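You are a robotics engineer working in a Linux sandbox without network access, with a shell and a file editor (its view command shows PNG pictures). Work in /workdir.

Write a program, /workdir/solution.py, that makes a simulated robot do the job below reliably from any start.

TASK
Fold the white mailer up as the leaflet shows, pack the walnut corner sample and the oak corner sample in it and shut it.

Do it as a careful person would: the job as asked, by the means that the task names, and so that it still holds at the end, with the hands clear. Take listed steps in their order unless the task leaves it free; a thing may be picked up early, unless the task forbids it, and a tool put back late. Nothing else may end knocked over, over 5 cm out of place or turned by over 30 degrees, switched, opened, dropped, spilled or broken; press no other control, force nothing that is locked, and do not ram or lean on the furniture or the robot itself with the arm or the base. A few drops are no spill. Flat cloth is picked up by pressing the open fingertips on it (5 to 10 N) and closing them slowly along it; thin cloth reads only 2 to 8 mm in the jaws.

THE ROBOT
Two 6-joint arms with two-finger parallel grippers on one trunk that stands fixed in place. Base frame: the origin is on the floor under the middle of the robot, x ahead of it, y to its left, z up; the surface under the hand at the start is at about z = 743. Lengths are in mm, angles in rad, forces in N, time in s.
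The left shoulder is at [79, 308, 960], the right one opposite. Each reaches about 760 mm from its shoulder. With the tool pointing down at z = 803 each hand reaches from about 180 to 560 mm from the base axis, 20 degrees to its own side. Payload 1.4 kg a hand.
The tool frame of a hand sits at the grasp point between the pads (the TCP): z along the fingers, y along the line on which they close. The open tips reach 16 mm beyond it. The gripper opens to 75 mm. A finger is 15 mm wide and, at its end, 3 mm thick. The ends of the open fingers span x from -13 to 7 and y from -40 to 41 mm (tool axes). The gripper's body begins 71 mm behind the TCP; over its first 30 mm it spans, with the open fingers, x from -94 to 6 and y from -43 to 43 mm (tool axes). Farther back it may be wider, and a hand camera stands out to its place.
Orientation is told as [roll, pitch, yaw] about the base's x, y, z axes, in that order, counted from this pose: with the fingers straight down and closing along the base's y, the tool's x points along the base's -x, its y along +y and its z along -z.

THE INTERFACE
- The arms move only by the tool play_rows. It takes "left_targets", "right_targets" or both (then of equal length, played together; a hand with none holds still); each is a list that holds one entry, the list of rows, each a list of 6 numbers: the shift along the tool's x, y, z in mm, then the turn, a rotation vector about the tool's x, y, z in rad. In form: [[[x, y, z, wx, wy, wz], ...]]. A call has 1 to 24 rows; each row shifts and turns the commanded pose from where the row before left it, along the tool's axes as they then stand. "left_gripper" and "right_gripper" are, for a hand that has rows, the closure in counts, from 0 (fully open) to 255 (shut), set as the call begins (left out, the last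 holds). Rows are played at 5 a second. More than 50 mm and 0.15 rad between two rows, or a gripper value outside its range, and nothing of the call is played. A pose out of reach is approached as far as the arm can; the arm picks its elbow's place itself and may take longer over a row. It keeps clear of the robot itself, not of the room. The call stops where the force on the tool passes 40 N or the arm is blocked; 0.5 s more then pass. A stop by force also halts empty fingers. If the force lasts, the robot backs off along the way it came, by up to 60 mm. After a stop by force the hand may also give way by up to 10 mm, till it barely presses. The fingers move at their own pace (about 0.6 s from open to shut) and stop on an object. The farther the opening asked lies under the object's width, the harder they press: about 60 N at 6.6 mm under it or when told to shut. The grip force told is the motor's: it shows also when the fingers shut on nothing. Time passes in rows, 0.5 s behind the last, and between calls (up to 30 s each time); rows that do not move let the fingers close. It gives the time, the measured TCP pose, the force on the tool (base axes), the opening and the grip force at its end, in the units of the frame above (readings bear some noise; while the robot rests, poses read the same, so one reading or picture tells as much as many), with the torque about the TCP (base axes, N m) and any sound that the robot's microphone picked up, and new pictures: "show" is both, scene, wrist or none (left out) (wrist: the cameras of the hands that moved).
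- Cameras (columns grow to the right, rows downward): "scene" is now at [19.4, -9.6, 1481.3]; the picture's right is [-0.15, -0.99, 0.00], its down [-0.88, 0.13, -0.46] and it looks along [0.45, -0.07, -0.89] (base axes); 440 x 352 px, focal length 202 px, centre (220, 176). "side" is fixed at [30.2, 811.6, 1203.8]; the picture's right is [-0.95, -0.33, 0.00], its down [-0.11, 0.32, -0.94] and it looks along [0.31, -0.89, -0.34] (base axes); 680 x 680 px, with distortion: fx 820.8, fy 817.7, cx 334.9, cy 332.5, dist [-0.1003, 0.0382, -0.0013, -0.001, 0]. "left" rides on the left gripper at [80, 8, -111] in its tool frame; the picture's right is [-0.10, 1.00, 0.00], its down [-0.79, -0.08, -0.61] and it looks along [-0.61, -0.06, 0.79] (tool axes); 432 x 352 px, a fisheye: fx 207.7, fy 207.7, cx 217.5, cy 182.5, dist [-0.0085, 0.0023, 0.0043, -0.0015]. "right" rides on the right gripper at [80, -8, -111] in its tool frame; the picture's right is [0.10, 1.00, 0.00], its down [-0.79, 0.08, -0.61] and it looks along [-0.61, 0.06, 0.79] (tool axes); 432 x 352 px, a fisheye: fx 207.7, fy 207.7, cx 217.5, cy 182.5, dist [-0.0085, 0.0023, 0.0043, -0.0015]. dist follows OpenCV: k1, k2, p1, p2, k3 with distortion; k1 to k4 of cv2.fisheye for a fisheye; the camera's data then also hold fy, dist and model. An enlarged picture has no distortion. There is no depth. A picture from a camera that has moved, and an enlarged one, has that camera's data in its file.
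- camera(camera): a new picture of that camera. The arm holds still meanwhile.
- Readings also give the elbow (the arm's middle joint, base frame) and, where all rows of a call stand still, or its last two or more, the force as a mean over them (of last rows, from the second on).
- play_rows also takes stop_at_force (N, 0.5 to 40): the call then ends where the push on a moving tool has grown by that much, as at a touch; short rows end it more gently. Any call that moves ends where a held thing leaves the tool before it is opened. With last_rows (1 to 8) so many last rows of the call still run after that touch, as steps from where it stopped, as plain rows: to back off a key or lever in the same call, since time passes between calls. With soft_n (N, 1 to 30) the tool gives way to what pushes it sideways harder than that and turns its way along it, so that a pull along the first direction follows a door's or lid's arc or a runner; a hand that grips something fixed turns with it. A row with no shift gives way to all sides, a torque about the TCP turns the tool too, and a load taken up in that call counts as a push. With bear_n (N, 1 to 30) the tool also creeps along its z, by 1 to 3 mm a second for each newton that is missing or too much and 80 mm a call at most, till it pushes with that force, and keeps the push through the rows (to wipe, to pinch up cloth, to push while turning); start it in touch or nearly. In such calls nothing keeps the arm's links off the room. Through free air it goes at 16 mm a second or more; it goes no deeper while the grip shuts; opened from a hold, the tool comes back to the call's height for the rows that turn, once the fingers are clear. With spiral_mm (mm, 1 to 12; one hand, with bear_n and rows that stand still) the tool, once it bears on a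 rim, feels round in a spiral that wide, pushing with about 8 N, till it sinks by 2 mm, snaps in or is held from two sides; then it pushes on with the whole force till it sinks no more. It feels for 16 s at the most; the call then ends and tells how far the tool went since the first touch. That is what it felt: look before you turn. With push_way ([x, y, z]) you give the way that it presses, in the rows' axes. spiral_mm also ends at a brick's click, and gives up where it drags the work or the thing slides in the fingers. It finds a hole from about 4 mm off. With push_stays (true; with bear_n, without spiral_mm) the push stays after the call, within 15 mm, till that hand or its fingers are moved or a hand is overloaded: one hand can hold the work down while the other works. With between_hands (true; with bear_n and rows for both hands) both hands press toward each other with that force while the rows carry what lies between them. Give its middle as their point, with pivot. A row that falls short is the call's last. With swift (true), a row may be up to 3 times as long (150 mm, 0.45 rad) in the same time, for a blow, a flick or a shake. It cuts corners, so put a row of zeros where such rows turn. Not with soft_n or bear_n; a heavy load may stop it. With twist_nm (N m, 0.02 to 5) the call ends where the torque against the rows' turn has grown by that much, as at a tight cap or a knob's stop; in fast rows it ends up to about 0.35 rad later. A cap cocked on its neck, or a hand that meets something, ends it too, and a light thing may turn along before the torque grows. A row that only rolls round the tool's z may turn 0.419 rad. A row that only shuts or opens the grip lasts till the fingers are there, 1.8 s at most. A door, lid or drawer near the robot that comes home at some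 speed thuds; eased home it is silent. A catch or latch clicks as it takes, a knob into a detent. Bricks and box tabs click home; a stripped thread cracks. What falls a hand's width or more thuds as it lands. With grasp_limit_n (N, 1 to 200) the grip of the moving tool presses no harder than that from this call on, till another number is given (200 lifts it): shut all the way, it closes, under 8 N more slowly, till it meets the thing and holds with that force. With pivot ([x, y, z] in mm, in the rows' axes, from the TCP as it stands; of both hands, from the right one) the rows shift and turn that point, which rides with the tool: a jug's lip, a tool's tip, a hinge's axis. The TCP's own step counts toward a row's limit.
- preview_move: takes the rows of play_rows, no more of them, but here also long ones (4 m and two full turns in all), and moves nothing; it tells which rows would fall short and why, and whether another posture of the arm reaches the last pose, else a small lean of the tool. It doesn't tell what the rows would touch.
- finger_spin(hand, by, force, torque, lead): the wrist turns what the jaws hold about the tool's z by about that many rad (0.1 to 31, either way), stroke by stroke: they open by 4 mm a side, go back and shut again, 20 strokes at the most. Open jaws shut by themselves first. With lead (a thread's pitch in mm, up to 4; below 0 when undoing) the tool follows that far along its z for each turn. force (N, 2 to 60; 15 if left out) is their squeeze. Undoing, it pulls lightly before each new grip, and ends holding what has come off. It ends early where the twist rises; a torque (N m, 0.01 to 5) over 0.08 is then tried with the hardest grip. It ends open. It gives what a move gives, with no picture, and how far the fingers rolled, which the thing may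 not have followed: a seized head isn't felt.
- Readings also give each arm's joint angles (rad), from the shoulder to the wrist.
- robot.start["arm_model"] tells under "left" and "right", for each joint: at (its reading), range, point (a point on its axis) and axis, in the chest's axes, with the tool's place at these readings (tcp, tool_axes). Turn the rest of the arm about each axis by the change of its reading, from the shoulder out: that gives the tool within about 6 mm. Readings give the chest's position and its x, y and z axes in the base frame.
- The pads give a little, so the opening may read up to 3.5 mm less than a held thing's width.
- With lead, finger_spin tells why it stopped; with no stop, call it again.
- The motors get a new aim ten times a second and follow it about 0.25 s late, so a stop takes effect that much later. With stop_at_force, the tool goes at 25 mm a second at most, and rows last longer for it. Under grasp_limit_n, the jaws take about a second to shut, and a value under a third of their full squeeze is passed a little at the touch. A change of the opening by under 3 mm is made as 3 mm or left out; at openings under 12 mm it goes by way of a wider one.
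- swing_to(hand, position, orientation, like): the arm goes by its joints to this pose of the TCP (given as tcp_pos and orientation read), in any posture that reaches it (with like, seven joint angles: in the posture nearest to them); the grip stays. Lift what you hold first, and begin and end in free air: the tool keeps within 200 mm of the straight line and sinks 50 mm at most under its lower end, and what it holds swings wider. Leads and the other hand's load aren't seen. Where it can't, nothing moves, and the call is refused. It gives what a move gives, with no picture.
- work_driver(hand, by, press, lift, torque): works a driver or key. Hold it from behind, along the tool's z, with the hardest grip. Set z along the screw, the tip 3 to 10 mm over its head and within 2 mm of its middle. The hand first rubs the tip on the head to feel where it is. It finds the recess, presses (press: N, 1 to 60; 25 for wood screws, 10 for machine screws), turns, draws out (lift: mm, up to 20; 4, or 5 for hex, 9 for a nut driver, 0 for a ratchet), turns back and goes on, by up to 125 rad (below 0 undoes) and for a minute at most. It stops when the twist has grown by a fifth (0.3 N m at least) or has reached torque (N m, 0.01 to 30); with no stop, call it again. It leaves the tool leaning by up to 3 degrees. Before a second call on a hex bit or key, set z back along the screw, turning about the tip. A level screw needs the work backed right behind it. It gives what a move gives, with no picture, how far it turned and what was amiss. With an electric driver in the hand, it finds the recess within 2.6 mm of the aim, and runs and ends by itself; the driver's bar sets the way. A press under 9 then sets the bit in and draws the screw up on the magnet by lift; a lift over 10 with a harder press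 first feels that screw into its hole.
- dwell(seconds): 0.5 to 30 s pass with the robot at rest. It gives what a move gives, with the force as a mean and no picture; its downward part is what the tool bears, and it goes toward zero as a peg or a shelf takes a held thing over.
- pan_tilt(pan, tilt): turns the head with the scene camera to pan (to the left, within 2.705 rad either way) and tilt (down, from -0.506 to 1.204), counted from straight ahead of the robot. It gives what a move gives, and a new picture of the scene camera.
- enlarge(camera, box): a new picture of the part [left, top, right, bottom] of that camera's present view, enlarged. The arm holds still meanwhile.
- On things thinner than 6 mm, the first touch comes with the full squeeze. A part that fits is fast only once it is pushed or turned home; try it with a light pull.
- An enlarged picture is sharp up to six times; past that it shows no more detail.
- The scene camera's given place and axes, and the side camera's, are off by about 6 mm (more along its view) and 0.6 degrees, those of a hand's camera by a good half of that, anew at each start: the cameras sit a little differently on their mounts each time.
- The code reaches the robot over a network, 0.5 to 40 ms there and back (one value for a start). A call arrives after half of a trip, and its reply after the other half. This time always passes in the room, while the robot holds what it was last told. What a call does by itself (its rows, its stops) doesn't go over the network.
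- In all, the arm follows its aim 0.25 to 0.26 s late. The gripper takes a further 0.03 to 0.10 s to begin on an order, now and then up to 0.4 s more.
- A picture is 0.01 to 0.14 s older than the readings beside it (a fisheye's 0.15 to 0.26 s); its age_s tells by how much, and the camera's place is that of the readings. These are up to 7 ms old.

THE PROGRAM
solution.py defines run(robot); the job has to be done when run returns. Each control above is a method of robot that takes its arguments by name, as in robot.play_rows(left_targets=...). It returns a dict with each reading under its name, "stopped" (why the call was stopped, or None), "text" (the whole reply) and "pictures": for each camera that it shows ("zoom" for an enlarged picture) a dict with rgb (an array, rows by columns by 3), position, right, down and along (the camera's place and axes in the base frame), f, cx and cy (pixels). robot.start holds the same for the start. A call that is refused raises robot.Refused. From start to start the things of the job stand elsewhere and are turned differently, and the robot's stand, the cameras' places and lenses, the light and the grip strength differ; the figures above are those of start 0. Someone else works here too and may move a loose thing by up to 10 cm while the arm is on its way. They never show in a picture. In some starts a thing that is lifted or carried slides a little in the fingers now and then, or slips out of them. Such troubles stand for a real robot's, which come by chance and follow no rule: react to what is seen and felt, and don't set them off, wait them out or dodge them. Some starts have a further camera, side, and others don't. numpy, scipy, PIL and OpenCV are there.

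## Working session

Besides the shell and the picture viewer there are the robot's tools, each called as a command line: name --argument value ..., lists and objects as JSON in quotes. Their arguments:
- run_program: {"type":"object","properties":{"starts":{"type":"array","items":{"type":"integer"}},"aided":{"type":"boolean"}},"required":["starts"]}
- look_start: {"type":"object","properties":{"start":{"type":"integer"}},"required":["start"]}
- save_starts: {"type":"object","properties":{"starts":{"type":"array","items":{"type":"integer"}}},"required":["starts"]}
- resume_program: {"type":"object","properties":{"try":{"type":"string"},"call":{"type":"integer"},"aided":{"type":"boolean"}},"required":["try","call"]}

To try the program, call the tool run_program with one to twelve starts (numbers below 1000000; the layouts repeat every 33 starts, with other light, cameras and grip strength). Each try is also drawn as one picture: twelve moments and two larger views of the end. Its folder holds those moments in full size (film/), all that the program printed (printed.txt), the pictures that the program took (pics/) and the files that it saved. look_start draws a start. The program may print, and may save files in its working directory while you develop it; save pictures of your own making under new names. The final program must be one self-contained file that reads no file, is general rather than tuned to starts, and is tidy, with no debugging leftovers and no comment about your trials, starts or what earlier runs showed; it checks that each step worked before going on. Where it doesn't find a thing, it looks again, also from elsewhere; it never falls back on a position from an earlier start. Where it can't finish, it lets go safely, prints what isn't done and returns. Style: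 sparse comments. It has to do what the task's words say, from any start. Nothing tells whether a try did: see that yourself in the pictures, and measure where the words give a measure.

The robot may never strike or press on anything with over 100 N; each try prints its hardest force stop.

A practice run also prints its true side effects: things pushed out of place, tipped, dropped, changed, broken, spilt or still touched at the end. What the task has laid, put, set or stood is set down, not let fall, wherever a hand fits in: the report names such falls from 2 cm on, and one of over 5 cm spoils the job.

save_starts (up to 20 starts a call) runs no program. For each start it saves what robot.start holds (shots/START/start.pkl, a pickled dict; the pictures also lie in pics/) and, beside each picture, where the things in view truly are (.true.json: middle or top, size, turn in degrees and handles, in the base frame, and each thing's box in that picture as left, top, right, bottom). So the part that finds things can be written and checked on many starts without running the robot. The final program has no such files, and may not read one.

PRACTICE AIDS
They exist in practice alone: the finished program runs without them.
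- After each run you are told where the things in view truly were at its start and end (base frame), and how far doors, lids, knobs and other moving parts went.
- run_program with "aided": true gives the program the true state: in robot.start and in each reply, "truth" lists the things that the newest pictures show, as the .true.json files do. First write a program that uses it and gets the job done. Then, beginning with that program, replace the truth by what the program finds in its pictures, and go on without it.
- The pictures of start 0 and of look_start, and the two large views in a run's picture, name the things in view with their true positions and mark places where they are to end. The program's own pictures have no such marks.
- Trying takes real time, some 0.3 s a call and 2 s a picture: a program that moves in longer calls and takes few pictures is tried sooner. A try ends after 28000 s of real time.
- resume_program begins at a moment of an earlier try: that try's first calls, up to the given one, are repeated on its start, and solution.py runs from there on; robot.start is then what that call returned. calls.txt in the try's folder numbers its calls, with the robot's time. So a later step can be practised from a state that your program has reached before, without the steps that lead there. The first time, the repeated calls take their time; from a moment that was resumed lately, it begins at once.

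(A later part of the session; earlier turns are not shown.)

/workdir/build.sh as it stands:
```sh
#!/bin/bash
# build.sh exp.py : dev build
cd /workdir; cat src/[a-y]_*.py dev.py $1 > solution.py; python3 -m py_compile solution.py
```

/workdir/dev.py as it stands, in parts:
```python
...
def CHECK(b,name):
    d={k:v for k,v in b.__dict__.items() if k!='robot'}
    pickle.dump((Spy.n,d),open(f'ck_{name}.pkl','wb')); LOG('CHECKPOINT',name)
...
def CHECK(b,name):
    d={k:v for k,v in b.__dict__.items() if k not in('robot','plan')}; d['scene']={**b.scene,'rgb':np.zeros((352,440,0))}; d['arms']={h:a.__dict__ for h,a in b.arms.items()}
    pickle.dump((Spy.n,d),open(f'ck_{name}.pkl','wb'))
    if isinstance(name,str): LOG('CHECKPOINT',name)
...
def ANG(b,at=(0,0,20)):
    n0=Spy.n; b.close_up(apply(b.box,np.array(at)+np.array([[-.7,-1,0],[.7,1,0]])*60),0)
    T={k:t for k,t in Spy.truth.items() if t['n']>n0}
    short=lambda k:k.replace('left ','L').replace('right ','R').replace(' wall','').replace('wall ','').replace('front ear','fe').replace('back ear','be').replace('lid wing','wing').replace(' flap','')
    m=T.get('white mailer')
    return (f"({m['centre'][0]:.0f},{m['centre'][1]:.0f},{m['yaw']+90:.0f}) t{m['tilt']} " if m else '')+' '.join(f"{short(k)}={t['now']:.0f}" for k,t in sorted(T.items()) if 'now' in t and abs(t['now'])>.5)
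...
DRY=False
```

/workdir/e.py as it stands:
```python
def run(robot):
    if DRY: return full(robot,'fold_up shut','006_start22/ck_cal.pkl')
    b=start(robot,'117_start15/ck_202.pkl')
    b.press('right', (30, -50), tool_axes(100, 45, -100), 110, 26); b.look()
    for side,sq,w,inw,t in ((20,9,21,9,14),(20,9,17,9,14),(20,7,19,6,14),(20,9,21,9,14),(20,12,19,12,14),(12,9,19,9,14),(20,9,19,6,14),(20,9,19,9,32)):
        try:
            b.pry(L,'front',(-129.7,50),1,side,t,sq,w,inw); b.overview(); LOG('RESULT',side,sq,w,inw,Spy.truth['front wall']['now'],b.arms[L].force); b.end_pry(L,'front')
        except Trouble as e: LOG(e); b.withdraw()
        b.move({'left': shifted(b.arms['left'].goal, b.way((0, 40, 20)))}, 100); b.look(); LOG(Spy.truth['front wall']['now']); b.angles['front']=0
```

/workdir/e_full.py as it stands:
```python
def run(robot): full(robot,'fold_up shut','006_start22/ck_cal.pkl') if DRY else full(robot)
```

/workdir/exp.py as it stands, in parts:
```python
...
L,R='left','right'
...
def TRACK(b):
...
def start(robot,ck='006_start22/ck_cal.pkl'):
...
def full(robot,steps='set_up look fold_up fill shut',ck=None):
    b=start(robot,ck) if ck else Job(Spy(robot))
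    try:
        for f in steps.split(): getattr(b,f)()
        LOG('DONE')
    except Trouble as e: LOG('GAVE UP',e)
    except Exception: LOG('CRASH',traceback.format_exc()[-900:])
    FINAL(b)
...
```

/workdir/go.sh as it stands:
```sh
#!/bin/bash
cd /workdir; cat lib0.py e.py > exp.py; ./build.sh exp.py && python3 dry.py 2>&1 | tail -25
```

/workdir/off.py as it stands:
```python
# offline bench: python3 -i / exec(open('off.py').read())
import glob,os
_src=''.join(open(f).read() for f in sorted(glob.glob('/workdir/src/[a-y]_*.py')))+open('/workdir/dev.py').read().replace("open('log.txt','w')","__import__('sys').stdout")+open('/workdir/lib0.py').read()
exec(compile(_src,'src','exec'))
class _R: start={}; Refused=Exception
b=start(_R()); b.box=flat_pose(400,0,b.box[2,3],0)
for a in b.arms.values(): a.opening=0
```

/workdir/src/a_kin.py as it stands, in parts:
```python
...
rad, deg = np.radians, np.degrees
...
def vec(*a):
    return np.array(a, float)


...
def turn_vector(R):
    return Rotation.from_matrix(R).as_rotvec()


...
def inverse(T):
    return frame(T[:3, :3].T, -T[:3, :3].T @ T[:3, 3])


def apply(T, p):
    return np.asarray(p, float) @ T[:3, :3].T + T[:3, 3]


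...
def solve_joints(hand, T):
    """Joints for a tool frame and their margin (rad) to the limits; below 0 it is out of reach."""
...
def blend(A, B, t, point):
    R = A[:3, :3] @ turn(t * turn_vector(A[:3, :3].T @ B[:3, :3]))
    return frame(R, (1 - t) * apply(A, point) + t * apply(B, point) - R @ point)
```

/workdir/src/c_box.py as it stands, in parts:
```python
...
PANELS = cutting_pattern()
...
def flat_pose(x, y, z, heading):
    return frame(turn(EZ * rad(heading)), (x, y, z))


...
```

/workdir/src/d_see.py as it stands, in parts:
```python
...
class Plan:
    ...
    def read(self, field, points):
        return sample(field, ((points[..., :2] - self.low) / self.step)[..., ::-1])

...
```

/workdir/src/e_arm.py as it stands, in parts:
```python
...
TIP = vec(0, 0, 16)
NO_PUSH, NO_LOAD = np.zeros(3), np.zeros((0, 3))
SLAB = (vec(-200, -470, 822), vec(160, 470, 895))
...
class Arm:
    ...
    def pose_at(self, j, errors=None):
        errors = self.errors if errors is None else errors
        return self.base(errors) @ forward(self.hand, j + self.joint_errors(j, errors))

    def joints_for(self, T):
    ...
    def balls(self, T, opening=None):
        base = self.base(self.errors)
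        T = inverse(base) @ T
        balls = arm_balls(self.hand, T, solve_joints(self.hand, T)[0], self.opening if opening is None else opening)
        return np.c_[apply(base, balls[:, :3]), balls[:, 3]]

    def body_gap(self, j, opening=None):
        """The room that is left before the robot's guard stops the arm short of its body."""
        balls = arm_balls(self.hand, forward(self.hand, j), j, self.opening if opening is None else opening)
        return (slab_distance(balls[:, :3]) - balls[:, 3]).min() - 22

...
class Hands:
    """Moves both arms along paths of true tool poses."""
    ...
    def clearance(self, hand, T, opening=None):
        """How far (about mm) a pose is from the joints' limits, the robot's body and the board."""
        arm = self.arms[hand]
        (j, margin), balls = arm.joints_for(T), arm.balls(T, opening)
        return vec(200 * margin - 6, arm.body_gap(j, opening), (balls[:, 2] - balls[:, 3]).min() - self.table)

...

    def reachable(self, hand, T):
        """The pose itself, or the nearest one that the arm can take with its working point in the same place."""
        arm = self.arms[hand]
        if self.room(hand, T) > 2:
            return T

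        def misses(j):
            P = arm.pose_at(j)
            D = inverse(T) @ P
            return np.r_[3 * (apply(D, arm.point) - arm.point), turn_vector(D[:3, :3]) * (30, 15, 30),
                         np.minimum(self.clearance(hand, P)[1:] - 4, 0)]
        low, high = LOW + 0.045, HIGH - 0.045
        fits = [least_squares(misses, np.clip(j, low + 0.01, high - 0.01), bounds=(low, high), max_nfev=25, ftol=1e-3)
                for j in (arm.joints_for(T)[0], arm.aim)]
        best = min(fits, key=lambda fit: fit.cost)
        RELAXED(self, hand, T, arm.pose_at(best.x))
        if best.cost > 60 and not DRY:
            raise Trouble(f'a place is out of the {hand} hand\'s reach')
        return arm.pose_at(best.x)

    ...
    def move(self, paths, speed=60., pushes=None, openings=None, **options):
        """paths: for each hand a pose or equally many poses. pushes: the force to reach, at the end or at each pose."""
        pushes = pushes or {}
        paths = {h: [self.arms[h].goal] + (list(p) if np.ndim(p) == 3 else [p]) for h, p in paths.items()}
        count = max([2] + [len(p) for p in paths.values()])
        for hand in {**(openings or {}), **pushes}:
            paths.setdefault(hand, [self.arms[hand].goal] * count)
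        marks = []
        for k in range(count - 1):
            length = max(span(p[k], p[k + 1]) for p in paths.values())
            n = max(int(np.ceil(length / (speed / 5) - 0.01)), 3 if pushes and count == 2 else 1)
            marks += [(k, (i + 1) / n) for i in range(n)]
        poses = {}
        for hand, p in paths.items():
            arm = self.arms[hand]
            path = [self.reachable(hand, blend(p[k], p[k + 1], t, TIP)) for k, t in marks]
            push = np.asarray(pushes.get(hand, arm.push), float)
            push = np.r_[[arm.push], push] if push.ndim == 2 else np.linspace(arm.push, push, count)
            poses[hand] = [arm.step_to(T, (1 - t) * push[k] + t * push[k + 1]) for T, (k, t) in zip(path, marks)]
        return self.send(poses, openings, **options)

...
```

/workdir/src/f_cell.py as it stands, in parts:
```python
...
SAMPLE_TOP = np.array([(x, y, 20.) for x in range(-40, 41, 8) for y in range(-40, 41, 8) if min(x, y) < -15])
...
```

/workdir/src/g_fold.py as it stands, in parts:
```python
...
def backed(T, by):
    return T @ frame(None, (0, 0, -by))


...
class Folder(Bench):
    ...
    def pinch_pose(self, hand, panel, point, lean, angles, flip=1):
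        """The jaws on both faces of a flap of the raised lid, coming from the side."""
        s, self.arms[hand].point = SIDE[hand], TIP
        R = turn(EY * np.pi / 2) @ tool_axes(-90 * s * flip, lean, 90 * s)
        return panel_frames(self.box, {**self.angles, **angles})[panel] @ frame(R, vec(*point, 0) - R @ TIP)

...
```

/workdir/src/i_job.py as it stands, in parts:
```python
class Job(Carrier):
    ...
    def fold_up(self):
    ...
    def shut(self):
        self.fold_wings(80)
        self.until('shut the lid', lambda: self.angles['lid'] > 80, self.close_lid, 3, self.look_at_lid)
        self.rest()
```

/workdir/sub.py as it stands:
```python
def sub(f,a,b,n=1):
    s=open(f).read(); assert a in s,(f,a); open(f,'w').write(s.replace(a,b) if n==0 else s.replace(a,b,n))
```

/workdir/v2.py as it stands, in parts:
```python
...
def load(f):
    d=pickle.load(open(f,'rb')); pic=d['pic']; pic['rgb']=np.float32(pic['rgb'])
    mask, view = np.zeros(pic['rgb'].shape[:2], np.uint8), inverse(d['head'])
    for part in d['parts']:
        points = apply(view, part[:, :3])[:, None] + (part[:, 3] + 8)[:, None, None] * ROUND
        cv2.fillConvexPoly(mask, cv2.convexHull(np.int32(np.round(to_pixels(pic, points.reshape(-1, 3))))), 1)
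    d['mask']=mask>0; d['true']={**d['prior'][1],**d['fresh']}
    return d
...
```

View /workdir/m.png

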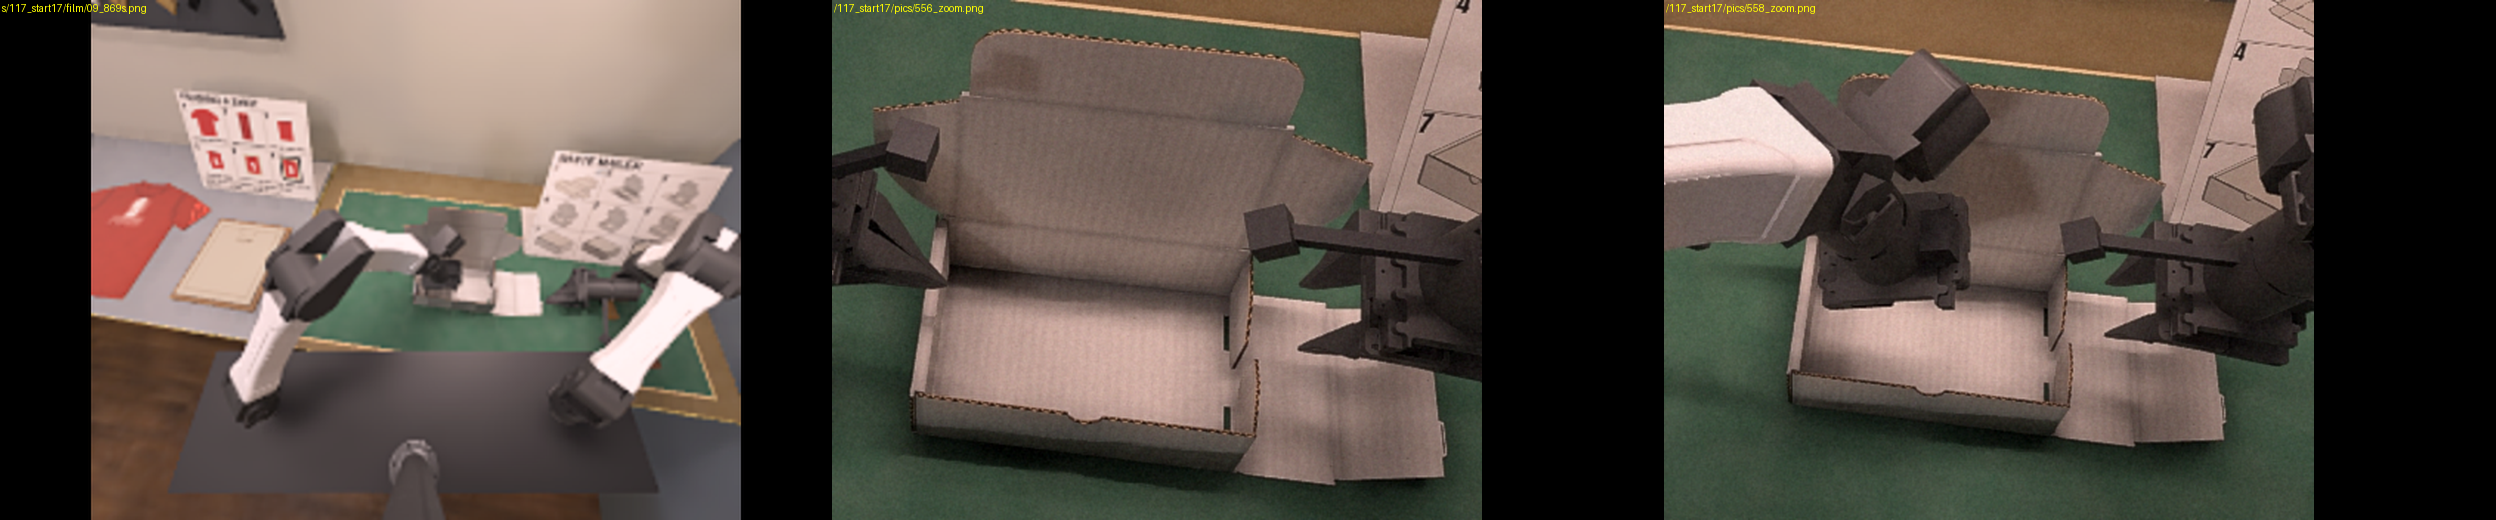

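```bash
cd /workdir && ls runs/117_start17 | grep -v "ck_\|fit_"; cat tr.py; grep -h "leant" runs/117_start17/log.txt | cut -c1-100; grep -l "right forearm leant" runs/1[01]*/log.txt | while read f; do echo $f $(awk '/STAGE/{s=$3" "$4" "$5" "$6} /right forearm leant/{print s}' $f | sort | uniq -c | tr '\n' ';'); done
```

```text
calls.txt
film
film.png
lags.pkl
log.txt
pics
printed.txt
solution.py
# tr.py RUN_START FROM TO [hand] : fingertip track from lags.pkl (box frame of the checkpoint before FROM)
exec(open('off.py').read())
r=sys.argv[1].replace('_','_start'); a,z=int(sys.argv[2]),int(sys.argv[3])
ck=max((f for f in glob.glob(f'runs/{r}/ck_[0-9]*.pkl') if int(f.split('_')[-1][:-4])<=a),key=lambda f:int(f.split('_')[-1][:-4])); b=start(_R(),ck[5:]); V=inverse(b.box); print('box',b.box[:2,3].round(),round(heading_of(b.box)))
f=lambda v:' '.join('%.0f'%x for x in v)
for n,h,st,aim,way,lag,push,lead,j,F,op in pickle.load(open(f'runs/{r}/lags.pkl','rb')):
    if a<=n<=z and h[0] in (sys.argv[4:] or ['lr'])[0]:
        A=b.arms[h]; P=A.pose_at(j-BACKLASH*np.clip(1.5*lag/STICTION,-1,1))
        print(n,h[0],'/'.join(s for s in st[-3:] if s not in('move','attempt','<lambda>')),'aim',f(apply(V@A.pose_at(aim),TIP)),'| is',f(apply(V@P,TIP)),'| F',f(V[:3,:3]@F),'| op %.0f'%op)
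[194] TEXT the right forearm leant on something, up to 8 N
[195] TEXT the right forearm leant on something, up to 7 N
[517] TEXT the right forearm leant on something, up to 7 N
[519] TEXT the right forearm leant on something, up to 5 N
[520] TEXT the right forearm leant on something, up to 5 N
[522] TEXT the right forearm leant on something, up to 7 N
[525] TEXT the right forearm leant on something, up to 12 N
[526] TEXT the right forearm leant on something, up to 7 N
[527] TEXT the right forearm leant on something, up to 7 N
[528] TEXT the right forearm leant on something, up to 6 N
[529] TEXT the right forearm leant on something, up to 15 N
[530] TEXT the right forearm leant on something, up to 6 N
[531] TEXT the right forearm leant on something, up to 6 N
[532] TEXT the right forearm leant on something, up to 6 N
[541] TEXT the right forearm leant on something, up to 5 N
[598] TEXT the left forearm leant on something, up to 6 N
[599] TEXT the left forearm leant on something, up to 9 N
[600] TEXT the left forearm leant on something, up to 15 N
[601] TEXT the left forearm leant on something, up to 9 N
[629] TEXT the left forearm leant on something, up to 10 N
[630] TEXT the left forearm leant on something, up to 8 N
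[660] TEXT the right forearm leant on something, up to 7 N
[662] TEXT the right forearm leant on something, up to 7 N
runs/103_start3/log.txt 2 flatten the left wing;
runs/108_start2/log.txt 1 fold the left wing; 4 lock the right side;
runs/108_start6/log.txt 4 lock the right side;
runs/108_start7/log.txt 4 lock the right side;
runs/108_start8/log.txt 3 fold the left wing; 4 lock the right side;
runs/109_start10/log.txt 3 fold the left wing;
runs/109_start11/log.txt 3 fold the left wing;
runs/109_start4/log.txt 2 fold the left wing;
runs/111_start12/log.txt 3 fold the left wing;
runs/111_start13/log.txt 3 fold the left wing;
runs/111_start9/log.txt 3 fold the left wing;
runs/117_start11/log.txt 3 fold the left wing;
runs/117_start14/log.txt 3 fold the left wing;
runs/117_start16/log.txt 4 fold the left wing;
runs/117_start17/log.txt 2 fold the left wing; 13 lock the right side; 2 slide the mailer within;
runs/117_start9/log.txt 3 fold the left wing;
```

```bash
cd /workdir && cat > t.py <<'EOF'
exec(open('off.py').read())
for r,lo,hi in [('117_start17',192,196),('117_start17',515,556),('108_start6',0,0)]:
  log=open(f'runs/{r}/log.txt').read(); L={int(n):int(f) for n,f in re.findall(r'\[(\d+)\] TEXT the right forearm leant on something, up to (\d+)',log)}
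  if not hi: lo,hi=min(L)-1,min(L)+4
  ck=max((f for f in glob.glob(f'runs/{r}/ck_[0-9]*.pkl') if int(f.split('_')[-1][:-4])<=max(lo,213)),key=lambda f:int(f.split('_')[-1][:-4])); c=start(_R(),ck[5:]); A=c.arms['right']; F=cKDTree(c.fixtures); S=cKDTree(np.concatenate([apply(p,SAMPLE_TOP) for p in c.samples])); print(r,c.table,[p[:2,3] for p in c.samples])
  for n,h,st,aim,way,lag,push,lead,j,f,op in pickle.load(open(f'runs/{r}/lags.pkl','rb')):
    if lo<=n<=hi and h=='right':
        B=A.balls(A.pose_at(j))[[10,13,14]]; print(n,st[-2:],'LEANT %d'%L[n] if n in L else '',B[1,:3].round(),'fix',(F.query(B[:,:3])[0]-38).min().round(),'table',(B[:,2]-38-c.table).min().round(),'sample',(S.query(B[:,:3])[0]-38).round())
EOF
python3 t.py
```

```text
117_start17 740.0970800111438 [array([ 301. , -560.5]), array([ 176., -561.])]
192 ['travel', 'move']  [ 490. -180. 1037.] fix 156.0 table 258.0 sample [399. 426. 449.]
193 ['calibrate', 'hand_view']  [ 490. -179. 1038.] fix 157.0 table 259.0 sample [400. 427. 451.]
194 ['travel', 'move'] LEANT 8 [ 532. -337.  936.] fix -16.0 table 158.0 sample [260. 279. 316.]
195 ['calibrate', 'hand_view'] LEANT 7 [ 532. -337.  936.] fix -16.0 table 158.0 sample [260. 280. 317.]
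196 ['travel', 'move']  [471. -63. 997.] fix 215.0 table 217.0 sample [458. 493. 496.]
117_start17 740.0970800111438 [array([ 301. , -560.5]), array([ 176., -561.])]
515 ['travel', 'move']  [ 339. -561.  804.] fix 68.0 table 26.0 sample [ 41.   6. 100.]
516 ['reach', 'settle']  [ 339. -561.  804.] fix 67.0 table 26.0 sample [ 41.   6. 100.]
517 ['reach', 'settle'] LEANT 7 [ 341. -558.  802.] fix 65.0 table 24.0 sample [39.  4. 97.]
518 ['reach', 'settle']  [ 342. -556.  800.] fix 64.0 table 22.0 sample [37.  2. 96.]
519 ['reach', 'settle'] LEANT 5 [ 342. -556.  800.] fix 64.0 table 22.0 sample [37.  2. 96.]
520 ['reach', 'settle'] LEANT 5 [ 341. -556.  800.] fix 64.0 table 22.0 sample [37.  1. 95.]
523 ['stroke', 'move']  [ 372. -417.  815.] fix 61.0 table 37.0 sample [106.  84. 146.]
528 ['withdraw', 'move'] LEANT 6 [ 365. -429.  786.] fix 52.0 table 7.0 sample [ 86.  60. 114.]
532 ['travel', 'move'] LEANT 6 [ 276. -561. 1167.] fix 286.0 table 377.0 sample [357. 369. 430.]
540 ['travel', 'move']  [ 343. -528.  861.] fix 94.0 table 83.0 sample [ 98.  63. 157.]
541 ['travel', 'move'] LEANT 5 [ 344. -530.  795.] fix 63.0 table 17.0 sample [33. -4. 90.]
542 ['reach', 'settle']  [ 344. -530.  795.] fix 63.0 table 17.0 sample [32. -4. 90.]
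543 ['reach', 'settle']  [ 341. -535.  797.] fix 65.0 table 19.0 sample [33. -2. 92.]
544 ['reach', 'settle']  [ 345. -532.  805.] fix 65.0 table 27.0 sample [ 41.   7. 100.]
545 ['reach', 'settle']  [ 344. -533.  805.] fix 67.0 table 26.0 sample [ 40.   6. 100.]
546 ['reach', 'settle']  [ 340. -531.  797.] fix 67.0 table 19.0 sample [35. -1. 93.]
549 ['stroke', 'move']  [ 373. -395.  836.] fix 72.0 table 52.0 sample [120. 112. 165.]
551 ['straddle_side', 'move']  [ 377. -408.  810.] fix 55.0 table 32.0 sample [104.  90. 144.]
552 ['straddle_side', 'grip']  [ 378. -410.  810.] fix 54.0 table 32.0 sample [103.  89. 143.]
553 ['roll_side', 'move']  [ 366. -396.  838.] fix 79.0 table 42.0 sample [115. 111. 158.]
554 ['roll_side', 'move']  [ 370. -386.  852.] fix 82.0 table 61.0 sample [131. 127. 177.]
555 ['roll_side', 'move']  [ 370. -373.  873.] fix 94.0 table 79.0 sample [149. 150. 196.]
556 ['roll_side', 'move']  [ 366. -364.  882.] fix 103.0 table 84.0 sample [158. 162. 205.]
108_start6 758.5260886720288 [array([640.6, 470.1]), array([ 593.4, -331.4])]Traceback (most recent call last):
  File "/workdir/t.py", line 6, in <module>
    for n,h,st,aim,way,lag,push,lead,j,f,op in pickle.load(open(f'runs/{r}/lags.pkl','rb')):
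        ^^^^^^^^^^^^^^^^^^^^^^^^^^^^^^^^^^^
ValueError: not enough values to unpack (expected 11, got 9)
```

```bash
cd /workdir && cat dry.py; sed -n '117,130p' lib0.py; cat > p1.py <<'EOF'
from sub import sub
sub('src/e_arm.py','''        return vec(200 * margin - 6, arm.body_gap(j, opening), (balls[:, 2] - balls[:, 3]).min() - self.table)''','''        lowest = min(*balls[:, 2] - balls[:, 3], balls[WRIST_MOTOR, 2] - 64)
        return vec(200 * margin - 6, arm.body_gap(j, opening), lowest - self.table)''')
sub('src/e_arm.py','''NO_PUSH, NO_LOAD =''','''WRIST_MOTOR = 13
NO_PUSH, NO_LOAD =''')
EOF
python3 p1.py; python3 t4.py 'list(range(33))' 2>&1 | grep -o "^[0-9]* [0-9]*s goal [^;]*\|FAIL.*\|CROWDED[^;]*" | tr '\n' '|'
```

```text
# dry run of solution.py: ideal arms, prints tight spots
import sys,traceback
src=open('/workdir/solution.py').read().replace("open('log.txt','w')","open('/dev/null','w')")
exec(compile(src,'/workdir/solution.py','exec'))
DRY=True
class _R: start={'pictures':{}}; Refused=Exception; dwell=lambda *a,**k:{}
LOG=lambda *a:print(*a) if a[0] in('CROWDED','TROUBLE') else None
SNAP=TRACK=CHECK=lambda *a,**k:None
TRUE=ANG=lambda *a,**k:''
def _send(s,poses,openings=None,**k):
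    for h,P in poses.items():
        a=s.arms[h]; B=a.balls(a.pose_at(solve_joints(h,P[-1])[0])); d=(slab_distance(B[:,:3])-B[:,3]).min()
        if d<22: print('CMD slab %.0f'%d,h,[f'{f.name}:{f.lineno}' for f in traceback.extract_stack()[1:-3]])
    for h,P in poses.items(): a=s.arms[h]; a.command=P[-1]; a.joints=a.links=a.aim.copy()
    for h,o in (openings or {}).items(): s.arms[h].opening=o if o!=35 else 60
    return {'left_grasp_force':0,'right_grasp_force':0,'text':'','stopped':None}
Hands.send=_send; Hands.settle=lambda *a,**k:None
_re=Hands.reachable; _seen=[]
def re_(s,h,T):
    P=_re(s,h,T); _seen.append((h,deg(turn_vector((inverse(T)@P)[:3,:3])),P)); return P
Hands.reachable=re_
_move=Hands.move
def mv(s,*a,**k):
    _seen.clear(); g0={h:s.arms[h].goal for h in SIDE}; out=_move(s,*a,**k)
    P={h:[T for g,_,T in _seen if g==h] for h in SIDE}; n=max(map(len,P.values()))
    g=min(gap(*[s.arms[h].balls(P[h][i] if P[h] else g0[h]) for h in SIDE]) for i in range(n))
    h,w,T=max(_seen,key=lambda x:np.linalg.norm(x[1]))
    if np.linalg.norm(w)>4 or g<30: print('TIGHT',[f'{f.name}:{f.lineno}' for f in traceback.extract_stack()[1:-1]][-3:],h,'relax',w.round(),'gap %.0f'%g,apply(inverse(s.box)@T,TIP).round())
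    if len(sys.argv)>1:
        key='>'.join(f.name for f in traceback.extract_stack()[1:-1] if f.name not in('until','<lambda>','fold_up','<module>','full','reach','stroke'))
        for h in SIDE:
            for T in P[h]:
                for x in touch(s,h,T,s.arms[h].opening,lim=LIM).replace(' ear','ear').split():
                    k,d=x.split(':')
                    if re.search(PAT,k) and int(d)<HITS.setdefault((key,h),{}).get(k,99): HITS[key,h][k]=int(d)
    return out
HITS={}; LIM=10; PAT='(palm|neck|cam|arm)/|/(lid|tuck|.wing)'
Hands.move=mv
if len(sys.argv)>1:
    b=start(_R(),sys.argv[1]+'.pkl'); exec(sys.argv[2])
    for k,v in HITS.items(): print(*k,' '.join(f'{a}:{d}' for a,d in v.items()))
else: run(_R())
print('dry ok')
LAGS=[]
_send=Hands.send
def _spy_send(b,poses,*a,**k):
    r=_send(b,poses,*a,**k)
    if not DRY:
        st=[f.name for f in traceback.extract_stack()[-5:-1]]
        for h in poses: A=b.arms[h]; LAGS.append((Spy.n,h,st,A.aim.copy(),A.way.copy(),A.lag.copy(),A.push.copy(),A.lead.copy(),A.joints.copy(),A.force.copy(),A.opening))
        pickle.dump(LAGS,open('lags.pkl','wb'))
    return r
Hands.send=_spy_send
def STAGE(b,what): b.stage=what; LOG('STAGE',what); DRY or CHECK(b,Spy.n)
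def RELAXED(b,h,T,P):
    w=deg(turn_vector((inverse(T)@P)[:3,:3]))
    if np.linalg.norm(w)>6 and getattr(RELAXED,'n',0)<Spy.n-5: RELAXED.n=Spy.n; LOG('RELAXED',h,w.round(),[f.name for f in traceback.extract_stack()[-6:-2]])
0 12s goal [380 -15] 2 0 47|1 11s goal [385 90] 8 2 9|2 3s goal [420 -15] 2 2 12|3 6s goal [420 0] 3 2 8|4 14s goal [358 0] -4 6 25|5 8s goal [388 5] 3 0 8|6 8s goal [392 50] 6 1 7|7 9s goal [372 15] 6 1 224|8 10s goal [390 -5] 3 0 8|9 9s goal [400 -50] -3 2 16|10 11s goal [388 0] 3 0 5|11 10s goal [372 -10] 1 1 8|12 10s goal [368 -10] 1 1 9|13 13s goal [388 0] 3 0 3|14 9s goal [388 5] 2 0 1426|15 8s goal [388 0] 3 0 1|16 13s goal [388 40] 5 0 29|17 13s goal [355 -95] -3 5 46|18 9s goal [380 0] 2 0 55|19 11s goal [388 70] 7 1 6|20 14s goal [388 0] 3 0 0|21 8s goal [415 190] 17 10 71|22 11s goal [388 20] 4 0 2|23 14s goal [380 0] 3 0 967|24 10s goal [388 0] 3 0 4|25 15s goal [385 100] 8 2 7|26 11s goal [365 20] 3 1 44|27 14s goal [355 -25] -6 8 106|28 9s goal [388 0] 3 0 25|29 11s goal [380 -50] 2 1 5|30 20s goal [365 0] 0 2 26|31 8s goal [388 15] 4 0 134|32 9s goal [368 -10] 1 1 60|
```

```bash
cd /workdir && cp e_full.py e.py && ./go.sh && cat > scan.py <<'EOF'
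# scan.py '[(x,y,h),..]' : dry run over box places; prints relaxations, fast joints, crowding
import os,sys,multiprocessing as mp
os.environ['OMP_NUM_THREADS']='1'
exec(open('off.py').read()); DRY=True
SNAP=TRACK=CHECK=lambda *a,**k:None
TRUE=ANG=lambda *a,**k:''
_R.dwell=lambda *a,**k:{}
def _send(s,poses,openings=None,**k):
    for h,P in poses.items():
        a=s.arms[h]; J=np.array([solve_joints(h,T)[0] for T in [a.command]+P]); st=[f.name for f in traceback.extract_stack()]
        key=[n for n in st if hasattr(Job,n) and n not in('move','stroke','until','attempt','send','reach')][-1]
        v=np.abs(np.diff(J,axis=0)).max()
        if v>.2 and key!='travel': note(key+h[0]+' fast',v*57)
        if key!='travel' and J[:,4].max()>1.43: note(key+h[0]+' j5',J[:,4].max()*57.3)
        a.command=P[-1]; a.joints=a.links=a.aim.copy()
    for h,o in (openings or {}).items(): s.arms[h].opening=o if o!=35 else 60
    return {'left_grasp_force':0,'right_grasp_force':0,'text':'','stopped':None}
Hands.send=_send; Hands.settle=lambda *a,**k:None
def note(k,v): OUT[k]=max(OUT.get(k,0),round(v))
def RELAXED(b,h,T,P):
    w=np.linalg.norm(deg(turn_vector((inverse(T)@P)[:3,:3]))); d=np.linalg.norm(apply(T,b.arms[h].point)-apply(P,b.arms[h].point))
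    key=[f.name for f in traceback.extract_stack() if hasattr(Job,f.name) and f.name not in('move','stroke','reachable','reach')][-1]
    if key!='travel':
        if w>5: note(key+h[0]+' relax',w)
        if d>1: note(key+h[0]+' MISS',d)
def LOG(*a):
    if a[0]=='CROWDED': note('CROWDED '+'/'.join(a[3])+a[1][0],a[2])
def one(p):
    global OUT; OUT={}
    c=start(_R()); c.box=flat_pose(p[0],p[1],c.box[2,3],p[2]); c.middle_y=p[1]
    try: c.fold_up(); c.shut()
    except Trouble as e: OUT['FAIL '+str(e)]=0
    return f'{p} '+', '.join(f'{k} {v}' for k,v in OUT.items())
with mp.Pool() as pool: print('\n'.join(pool.map(one,eval(sys.argv[1]),1)))
EOF
python3 scan.py '[(355,-105,-6),(355,-25,-6),(358,0,-4),(400,-55,-3),(420,0,3),(388,0,3),(385,100,8),(365,20,3),(415,190,17)]'
```

```text
CMD slab 21 left ['run:2453', 'full:2433', 'fold_up:2199', 'until:1996', 'attempt:1981', 'lock_left:2156', 'roll_side:1509']
TIGHT ['close_lid:2211', 'fold_tuck:1604', 'pinch:1427'] left relax [-2. -4.  1.] gap 331 [ 68.  73. 223.]
TIGHT ['attempt:1981', 'close_lid:2211', 'fold_tuck:1606'] left relax [-2.  3.  0.] gap 329 [ 21.  73. 181.]
dry ok
(355, -105, -6) pryl relax 20, straighten_wingl fast 12, fold_earr relax 6, raise_sider relax 10, straddle_sider relax 7, roll_sider relax 7, squeeze_sider relax 5, pinchl relax 11, fold_tuckl relax 9
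(355, -25, -6) pryl relax 7, loosen_backl fast 13, fold_backl fast 13, straighten_wingl relax 9, roll_sidel fast 14, spread_earsr relax 15, raise_sider relax 10, straddle_sider j5 83, gripr j5 83, roll_sider fast 12, roll_sider j5 83, roll_sider relax 7, squeeze_sider relax 5
(358, 0, -4) loosen_backl fast 12, fold_backl fast 12, straighten_wingl relax 10, clamp_earsr relax 5, roll_sidel fast 13, spread_earsr relax 16, roll_sider fast 12
(400, -55, -3) pryl relax 18, loosen_backl fast 12, straighten_wingl relax 9, roll_sidel fast 12, straddle_sider j5 85, gripr j5 85, roll_sider j5 85, pinchl relax 5
(420, 0, 3) pryl relax 14, loosen_backl fast 12, fold_backl fast 12, straighten_wingl relax 9, roll_sidel fast 13, straddle_sider j5 84, gripr j5 84, roll_sider j5 84, roll_sider fast 13
(388, 0, 3) pryl relax 8, loosen_backl fast 12, fold_backl fast 12, straighten_wingl relax 6, roll_sidel fast 13, straddle_sider j5 84, gripr j5 84, roll_sider j5 84, roll_sider fast 13
(385, 100, 8) loosen_backl fast 14, fold_backl fast 13, straighten_wingl relax 12, raise_sidel relax 7, lock_leftl relax 6, clamp_earsr relax 5, spread_earsr relax 11, fold_tuckl fast 12, free_tuckl fast 171
(365, 20, 3) loosen_backl fast 12, fold_backl fast 12, straighten_wingl relax 6, roll_sidel fast 14, spread_earsr relax 10, roll_sider fast 14, pinchl fast 12
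(415, 190, 17) pryr relax 20, loosen_backl fast 17, fold_backl fast 14, straighten_wingl relax 17, fold_earl relax 6, raise_sidel relax 10, lock_leftl relax 9, straddle_sidel relax 8, roll_sidel relax 6, spread_earsr relax 6, fold_wingr relax 11, lean_on_baser relax 9, fold_tuckl fast 36, free_tuckl relax 7, free_tuckl fast 171
```

```bash
cd /workdir && sed -n '/def pinch/,/^    def [a-oq-z]/p;/def fold_tuck/,$p' src/g_fold.py; sed -n '/def free_flap/,/^    def /p' src/g_fold.py;  sed -n '/^def across/,/^class/p' src/g_fold.py; sed -n '/^LOW/p;/^HIGH/p;/def solve_joints/,$p' src/a_kin.py; python3 scan.py '[(385,60,6),(385,80,7),(365,50,4),(400,100,8),(365,70,8),(375,90,4)]' | grep -o "^([^)]*)\|[a-z_]*tuck[^,]*\|pinch[^,]*" | tr '\n' ' '
```

```text
    def pinch_pose(self, hand, panel, point, lean, angles, flip=1):
        """The jaws on both faces of a flap of the raised lid, coming from the side."""
        s, self.arms[hand].point = SIDE[hand], TIP
        R = turn(EY * np.pi / 2) @ tool_axes(-90 * s * flip, lean, 90 * s)
        return panel_frames(self.box, {**self.angles, **angles})[panel] @ frame(R, vec(*point, 0) - R @ TIP)

    def pinch(self, hand, T, opening, force):
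        self.reach(hand, backed(T, 60), 0, opening)
        self.move({hand: T}, 60)
        self.settle(hand, within=3)
        self.grip({hand: 0}, grasp_limit_n=force)

    def straighten_wing(self, hand):
    def fold_tuck(self, hand):
        """One hand pinches the tuck flap and turns it till it slopes down; the other can then take it over."""
        begin = vec(self.angles['lid'], self.angles['tuck'])
        end, lean = vec(np.clip(begin[0] + 7, 8, 25), 102), np.interp(begin.sum(), (0, 70), (79, 89))

        def pose(lid, tuck):
            return self.pinch_pose(hand, 'tuck', (290, 73 * SIDE[hand]), lean, {'lid': lid, 'tuck': tuck}, -1)

        self.pinch(hand, pose(*begin), np.interp(begin[1], (0, 70), (50, 22)), 200)
        self.move({}, pushes={hand: -7 * EZ})
        self.move({hand: [pose(*angles) for angles in np.linspace(begin, end, 10)[1:]]}, 80)
        self.angles.update(lid=end[0], tuck=end[1])
        SEE(self, hand, 'twist', (50, 0, 130))

    def lid_jaws(self, hand, lid, tuck, on_tuck, gap=0.):
        """The jaws astride the edge where lid and tuck flap meet: pose and opening."""
        s, angles = SIDE[hand], {'lid': lid, 'tuck': tuck}
        tips = (self.spot('lid', (TUCK_X - np.interp(lid, (0, 60), (max(10, tuck - 102), 36)), 20 * s, -HALF - gap), angles),
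                self.spot('tuck', (TUCK_X + on_tuck, 20 * s, -HALF), angles))
        span = tips[0] - tips[1]
        R = turn(-EY * np.arctan2(span[2], span[0])) @ tool_axes(-87 * s, np.interp(lid, (0, 50), (62, 40)), 95 * s)
        self.arms[hand].point = vec(5, 0, 16)
        return self.at(np.mean(tips, 0), R, self.arms[hand].point), np.linalg.norm(span)

    def straddle_lid(self, hand):
        T, opening = self.lid_jaws(hand, self.angles['lid'], self.angles['tuck'], 42, 8)
        self.reach(hand, shifted(T, 25 * EZ), 0, opening, 2.5)
        self.move({hand: T}, 20, {hand: -5 * EZ})
        SEE(self, hand, 'on', (50, 0, 130))

    def free_tuck(self, hand):
        free = shifted(self.arms[hand].goal, -7 * panel_frames(self.box, self.angles)['tuck'][:3, 2])
        self.move({hand: free}, 20, {hand: NO_PUSH}, {hand: 19})
        self.move({hand: backed(free, 60)}, 80)
        self.stand_by(hand)

    def lid_lag(self, hand):
        """By how many degrees about the lid's crease the hand trails its aim."""
        arm, hinge = self.arms[hand], self.spot('back', (LID_X, 0, 0))
        aim, now = (apply(inverse(self.box) @ T, arm.point) - hinge for T in (arm.goal, arm.pose))
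        return deg(np.arctan2(-aim[0], aim[2]) - np.arctan2(-now[0], now[2]))

    def swing_lid(self, hand, lid, extra=0.):
        T, opening = self.lid_jaws(hand, lid, 123, 37)
        self.move({hand: T}, 40, {hand: -(np.interp(lid, (0, 60), (6, 2)) + extra) * EZ}, {hand: opening})
        LOG('lid', lid, self.lid_lag(hand))
        SEE(self, hand, f'{lid:.0f}', (0, 0, 100))

    def lower_lid(self, hand):
        """The jaws keep the tuck flap bent till its edge is behind the front wall. False if the lid catches."""
        for lid in (*np.linspace(self.angles['lid'], 60, 5), 70):
            self.swing_lid(hand, lid)
            if self.lid_lag(hand) > 25:
                return False
        for extra in (2, 4, 6):
            if self.lid_lag(hand) > 2:
                self.swing_lid(hand, 70, extra)
        return self.lid_lag(hand) < 15

    def shut_lid(self, hand):
        if self.lower_lid(hand):
            for lid, tuck, along in ((74, 116, 30), (77, 100, 24), (80, 75, 20), (84, 40, 18), (90, 10, 16)):
                T, opening = self.lid_jaws(hand, lid, tuck, along)
                self.move({hand: T}, 30, {hand: -4 * EZ}, {hand: opening})
                SEE(self, hand, lid, (0, 0, 60))
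            self.move({}, pushes={hand: -9 * EZ})
            SEE(self, hand, 'home', (0, 0, 60))
            self.angles.update(lid=90, tuck=90)
        else:
            for lid in (40, 20, 8):
                self.swing_lid(hand, lid)
            self.angles.update(lid=15, tuck=70)
        self.move({hand: shifted(self.arms[hand].goal, 25 * EZ)}, 30, {hand: NO_PUSH}, {hand: 75})
        self.lift_off(hand, (0, 0, 45))


    def free_flap(self, hand, panel):
        for t, opening in ((150, 26), (130, 44), (110, 64), (85, 75)):
            self.move({hand: self.flap_pose(hand, panel, t, opening)}, 20, {hand: NO_PUSH}, {hand: opening})
            SEE(self, hand, t, (50, 0, 130))
        self.move({hand: backed(self.arms[hand].goal, 50)}, 80)

    def fold_wing(self, hand):
def across(out, lean, side, flip):
    """Jaws that close along `out`; the wrist leans by `lean` toward `out` and by `side` toward the camera."""
    heading = deg(np.arctan2(out[1], out[0])) + 90 * flip
    return turn(np.cross(EZ, out) * rad(lean)) @ tool_axes(heading, side, heading + 180)


def backed(T, by):
    return T @ frame(None, (0, 0, -by))


def outer_pad(R, out, opening):
    """The lowest corner of the pad that lies toward `out`, in the tool's axes."""
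    return vec(np.clip(-40 * R[2, 0], -6, 6), opening / 2 * np.sign(R[:, 1] @ out), 16)


class Folder(Bench):
LOW = vec(-2.58, -1.535, 0.42, -1.535, -1.535, -2.059)
HIGH = vec(2.58, 2.059, 3.054, 1.535, 1.535, 2.059)
def solve_joints(hand, T):
    """Joints for a tool frame and their margin (rad) to the limits; below 0 it is out of reach."""
    w = apply(T, WRIST) - vec(60, 300 * SIDE[hand], 960)
    azimuth = np.arctan2(w[1], w[0])
    R = turn(-azimuth * EZ) @ T[:3, :3]
    yaw = np.arcsin(np.clip(R[1, 2], -1, 1))
    pitch = np.arctan2(R[0, 2], R[2, 2]) % (2 * np.pi)
    roll = np.arctan2(R[1, 0], R[1, 1])
    r = np.hypot(w[0], w[1]) - 20 - LINKS[2] * np.sin(pitch)
    z = w[2] - LINKS[2] * np.cos(pitch)
    c = (r * r + z * z - LINKS[0] ** 2 - LINKS[1] ** 2) / (2 * LINKS[0] * LINKS[1])
    bend = np.arccos(np.clip(c, -1, 1))
    shoulder = np.arctan2(r, z) - np.arctan2(LINKS[1] * np.sin(bend), LINKS[0] + LINKS[1] * np.cos(bend))
    j = vec(azimuth, shoulder, bend + 0.2401, pitch - shoulder - bend - 0.2401, yaw, roll)
    return j, min((j - LOW).min(), (HIGH - j).min()) - max(0, c - 1)


def tool_axes(heading, lean=0., toward=0.):
    """Fingers down, body toward `heading`; then the wrist is leant by `lean` toward `toward` (degrees)."""
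    axis = vec(-np.sin(rad(toward)), np.cos(rad(toward)), 0)
    return turn(axis * rad(lean)) @ turn(EZ * rad(heading)) @ DOWN


def blend(A, B, t, point):
    R = A[:3, :3] @ turn(t * turn_vector(A[:3, :3].T @ B[:3, :3]))
    return frame(R, (1 - t) * apply(A, point) + t * apply(B, point) - R @ point)


(385, 60, 6) pinchl fast 11 (385, 80, 7) free_tuckl fast 170 (365, 50, 4) pinchl fast 12 free_tuckl fast 171 (400, 100, 8) free_tuckl fast 171 (365, 70, 8) pinchl fast 12 free_tuckl fast 171 (375, 90, 4) fold_tuckl fast 15 free_tuckl relax 6 free_tuckl fast 171 
```

```bash
cd /workdir && cat > t.py <<'EOF'
exec(open('off.py').read())
DRY=True; a=b.arms['left']; b.angles.update({n:90 for n in b.angles}); b.angles.update(lid=8,tuck=102); np.set_printoptions(precision=0)
for p in [(388,0,3),(365,50,4),(385,100,8),(415,190,17)]:
    b.box=flat_pose(p[0],p[1],b.box[2,3],p[2]); print(p)
    for lean in (79,):
      for tuck,back in [(0,60),(0,0),(50,0),(80,0),(102,0),(102,20),(102,40),(102,60)]:
        T=backed(b.pinch_pose('left','tuck',(290,73),lean,{'lid':8*tuck/102,'tuck':tuck},-1),back); print('  ',lean,tuck,back,a.joints_for(T)[0]*57.3,b.clearance('left',T,19))
print(PANELS['tuck'][3][:,:2].tolist(),PANELS['left wing'][3][:,:2].tolist())
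EOF
python3 t.py; sed -n '/def stand_by/,/^    def /p' src/g_fold.py
```

```text
(388, 0, 3)
   79 0 60 [  2.  31. 102.  47. -77. -88.] [ 31. 216. 162.]
   79 0 0 [  -6.   27.  117.   -3.  -74. -128.] [-42. 195. 150.]
   79 50 0 [  -7.   26.  132.  -50.  -69. -106.] [ 34. 144. 136.]
   79 80 0 [ -7.  32. 136. -78. -68. -92.] [ 29. 100. 146.]
   79 102 0 [ -7.  38. 136. -97. -68. -80.] [-37.  90. 124.]
   79 102 20 [  -4.   39.  137. -100.  -71.  -82.] [-49.  86. 123.]
   79 102 40 [  -1.   40.  138. -105.  -74.  -85.] [-65.  82. 122.]
   79 102 60 [   3.   41.  138. -112.  -78.  -90.] [-88.  77. 117.]
(365, 50, 4)
   79 0 60 [ 11.  36.  97.  80. -75. -54.] [ 22. 187. 131.]
   79 0 0 [  1.  26. 114.  30. -77. -99.] [ 32. 192. 150.]
   79 50 0 [  1.  20. 137. -38. -76. -95.] [ 37. 133. 136.]
   79 80 0 [  1.  29. 143. -80. -75. -90.] [ 21.  78. 146.]
   79 102 0 [   1.   38.  143. -109.  -75.  -86.] [-80.  65. 124.]
   79 102 20 [   5.   40.  142. -117.  -79.  -93.] [-108.   60.  117.]
   79 102 40 [   9.   45.  140. -133.  -82. -106.] [-163.   54.  101.]
   79 102 60 [  12.   54.  129. -166.  -84. -142.] [-279.   48.   73.]
(385, 100, 8)
   79 0 60 [ 19.  42.  90.  93. -72. -42.] [-25. 190. 122.]
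   79 0 0 [ 10.  33. 104.  56. -77. -76.] [ 33. 198. 139.]
   79 50 0 [ 10.  20. 131. -15. -79. -77.] [ 24. 154. 136.]
   79 80 0 [ 10.  28. 142. -75. -80. -87.] [ 21.  85. 146.]
   79 102 0 [  10.   42.  139. -119.  -80.  -96.] [-114.   73.  114.]
   79 102 20 [  14.   48.  135. -138.  -83. -114.] [-182.   66.   94.]
   79 102 40 [  17.   56.  120. -177.  -85. -160.] [-318.   57.   70.]
   79 102 60 [ 21.  57. 106. 150. -83. 154.] [-222.   50.   75.]
(415, 190, 17)
   79 0 60 [ 33.  48.  80. 105. -68. -33.] [-67. 183. 117.]
   79 0 0 [ 24.  42.  91.  81. -74. -54.] [ 18. 195. 119.]
   79 50 0 [ 25.  28. 113.  35. -82. -38.] [ 16. 156. 136.]
   79 80 0 [ 25.  26. 135. -46. -86. -67.] [  1.  90. 146.]
   79 102 0 [  25.   54.  123. -156.  -84. -138.] [-244.   77.   78.]
   79 102 20 [ 29.  59. 105. 164. -84. 169.] [-273.   65.   82.]
   79 102 40 [ 32.  58.  98. 145. -82. 142.] [-205.   55.   69.]
   79 102 60 [ 35.  57.  95. 137. -79. 130.] [-178.   46.   63.]
[[259.0, 92.6], [293.0, 92.6], [304.0, 89.7], [312.0, 81.5], [315.0, 70.0], [315.0, -70.0], [312.0, -81.5], [304.0, -89.7], [293.0, -92.6], [259.0, -92.6]] [[132.0, 97.0], [133.3, 106.0], [138.0, 115.2], [146.0, 124.7], [160.0, 136.0], [186.0, 151.3], [233.0, 151.3], [252.0, 97.0]]
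    def stand_by(self, hand):
        s = SIDE[hand]
        self.travel(hand, self.at((-30, 230 * s, 130), tool_axes(-90 * s, 22, 90 * s)), self.table + 95)

    def pry(self, hand, panel, edge, flip, side, angle, inward=3.):
```

```bash
cd /workdir && cat > p1.py <<'EOF'
from sub import sub
sub('src/e_arm.py','''    def reachable(self, hand, T):
''','''    def reachable(self, hand, T, any_posture=True):
''')
sub('src/e_arm.py','''                for j in (arm.joints_for(T)[0], arm.aim)]''','''                for j in [arm.joints_for(T)[0]] * any_posture + [arm.aim]]''')
sub('src/e_arm.py','''            path = [self.reachable(hand, blend(p[k], p[k + 1], t, TIP)) for k, t in marks]
''','''            path = (self.reachable(hand, blend(p[k], p[k + 1], t, TIP), False) for k, t in marks)
''')
EOF
python3 p1.py; python3 scan.py '[(355,-105,-6),(355,-25,-6),(400,-55,-3),(420,0,3),(388,0,3),(385,100,8),(365,70,8),(375,90,4),(400,120,6),(415,190,17)]'
```

```text
(355, -105, -6) pryl relax 20, straighten_wingl fast 12, fold_earr relax 6, raise_sider relax 10, straddle_sider relax 7, roll_sider relax 7, squeeze_sider relax 5, pinchl relax 11, fold_tuckl relax 9
(355, -25, -6) pryl relax 7, loosen_backl fast 13, fold_backl fast 13, straighten_wingl relax 9, roll_sidel fast 14, spread_earsr relax 15, raise_sider relax 10, straddle_sider j5 83, gripr j5 83, roll_sider fast 12, roll_sider j5 83, roll_sider relax 7, squeeze_sider relax 5
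(400, -55, -3) pryl relax 18, loosen_backl fast 12, straighten_wingl relax 9, roll_sidel fast 12, straddle_sider j5 85, gripr j5 85, roll_sider j5 85, pinchl relax 5
(420, 0, 3) pryl relax 14, loosen_backl fast 12, fold_backl fast 12, straighten_wingl relax 9, roll_sidel fast 13, straddle_sider j5 84, gripr j5 84, roll_sider j5 84, roll_sider fast 13
(388, 0, 3) pryl relax 8, loosen_backl fast 12, fold_backl fast 12, straighten_wingl relax 6, roll_sidel fast 13, straddle_sider j5 84, gripr j5 84, roll_sider j5 84, roll_sider fast 13
(385, 100, 8) loosen_backl fast 14, fold_backl fast 13, straighten_wingl relax 12, raise_sidel relax 7, lock_leftl relax 6, clamp_earsr relax 5, spread_earsr relax 11, fold_tuckl fast 12, free_tuckl relax 10
(365, 70, 8) loosen_backl fast 12, fold_backl fast 13, straighten_wingl relax 7, raise_sidel relax 7, lock_leftl fast 12, spread_earsr relax 10, roll_sider fast 13, pinchl fast 12, free_tuckl relax 5
(375, 90, 4) loosen_backl fast 15, fold_backl fast 14, straighten_wingl relax 13, raise_sidel relax 8, lock_leftl relax 7, clamp_earsr relax 9, spread_earsr relax 16, squeeze_flapr relax 5, free_flapr relax 5, fold_tuckl fast 15, free_tuckl relax 12
(400, 120, 6) pryr relax 8, loosen_backl fast 17, fold_backl fast 14, straighten_wingl relax 17, raise_sidel relax 9, lock_leftl relax 8, clamp_earsr relax 9, straddle_sidel relax 6, spread_earsr relax 14, squeeze_flapr relax 6, free_flapr relax 5, fold_tuckl fast 25, free_tuckl relax 12
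(415, 190, 17) pryr relax 19, loosen_backl fast 17, fold_backl fast 14, straighten_wingl relax 17, fold_earl relax 6, raise_sidel relax 10, lock_leftl relax 9, straddle_sidel relax 8, roll_sidel relax 6, spread_earsr relax 6, fold_wingr relax 11, lean_on_baser relax 9, fold_tuckl fast 20, free_tuckl relax 12
```

```bash
cd /workdir && cat > e.py <<'EOF'
def run(robot): full(robot,'fold_up shut','006_start22/ck_cal.pkl') if DRY else full(robot,'fill shut','117_start17/ck_729.pkl') if robot.start['time']>0 else full(robot)
EOF
./go.sh | tail -1
```

```text
dry ok
```

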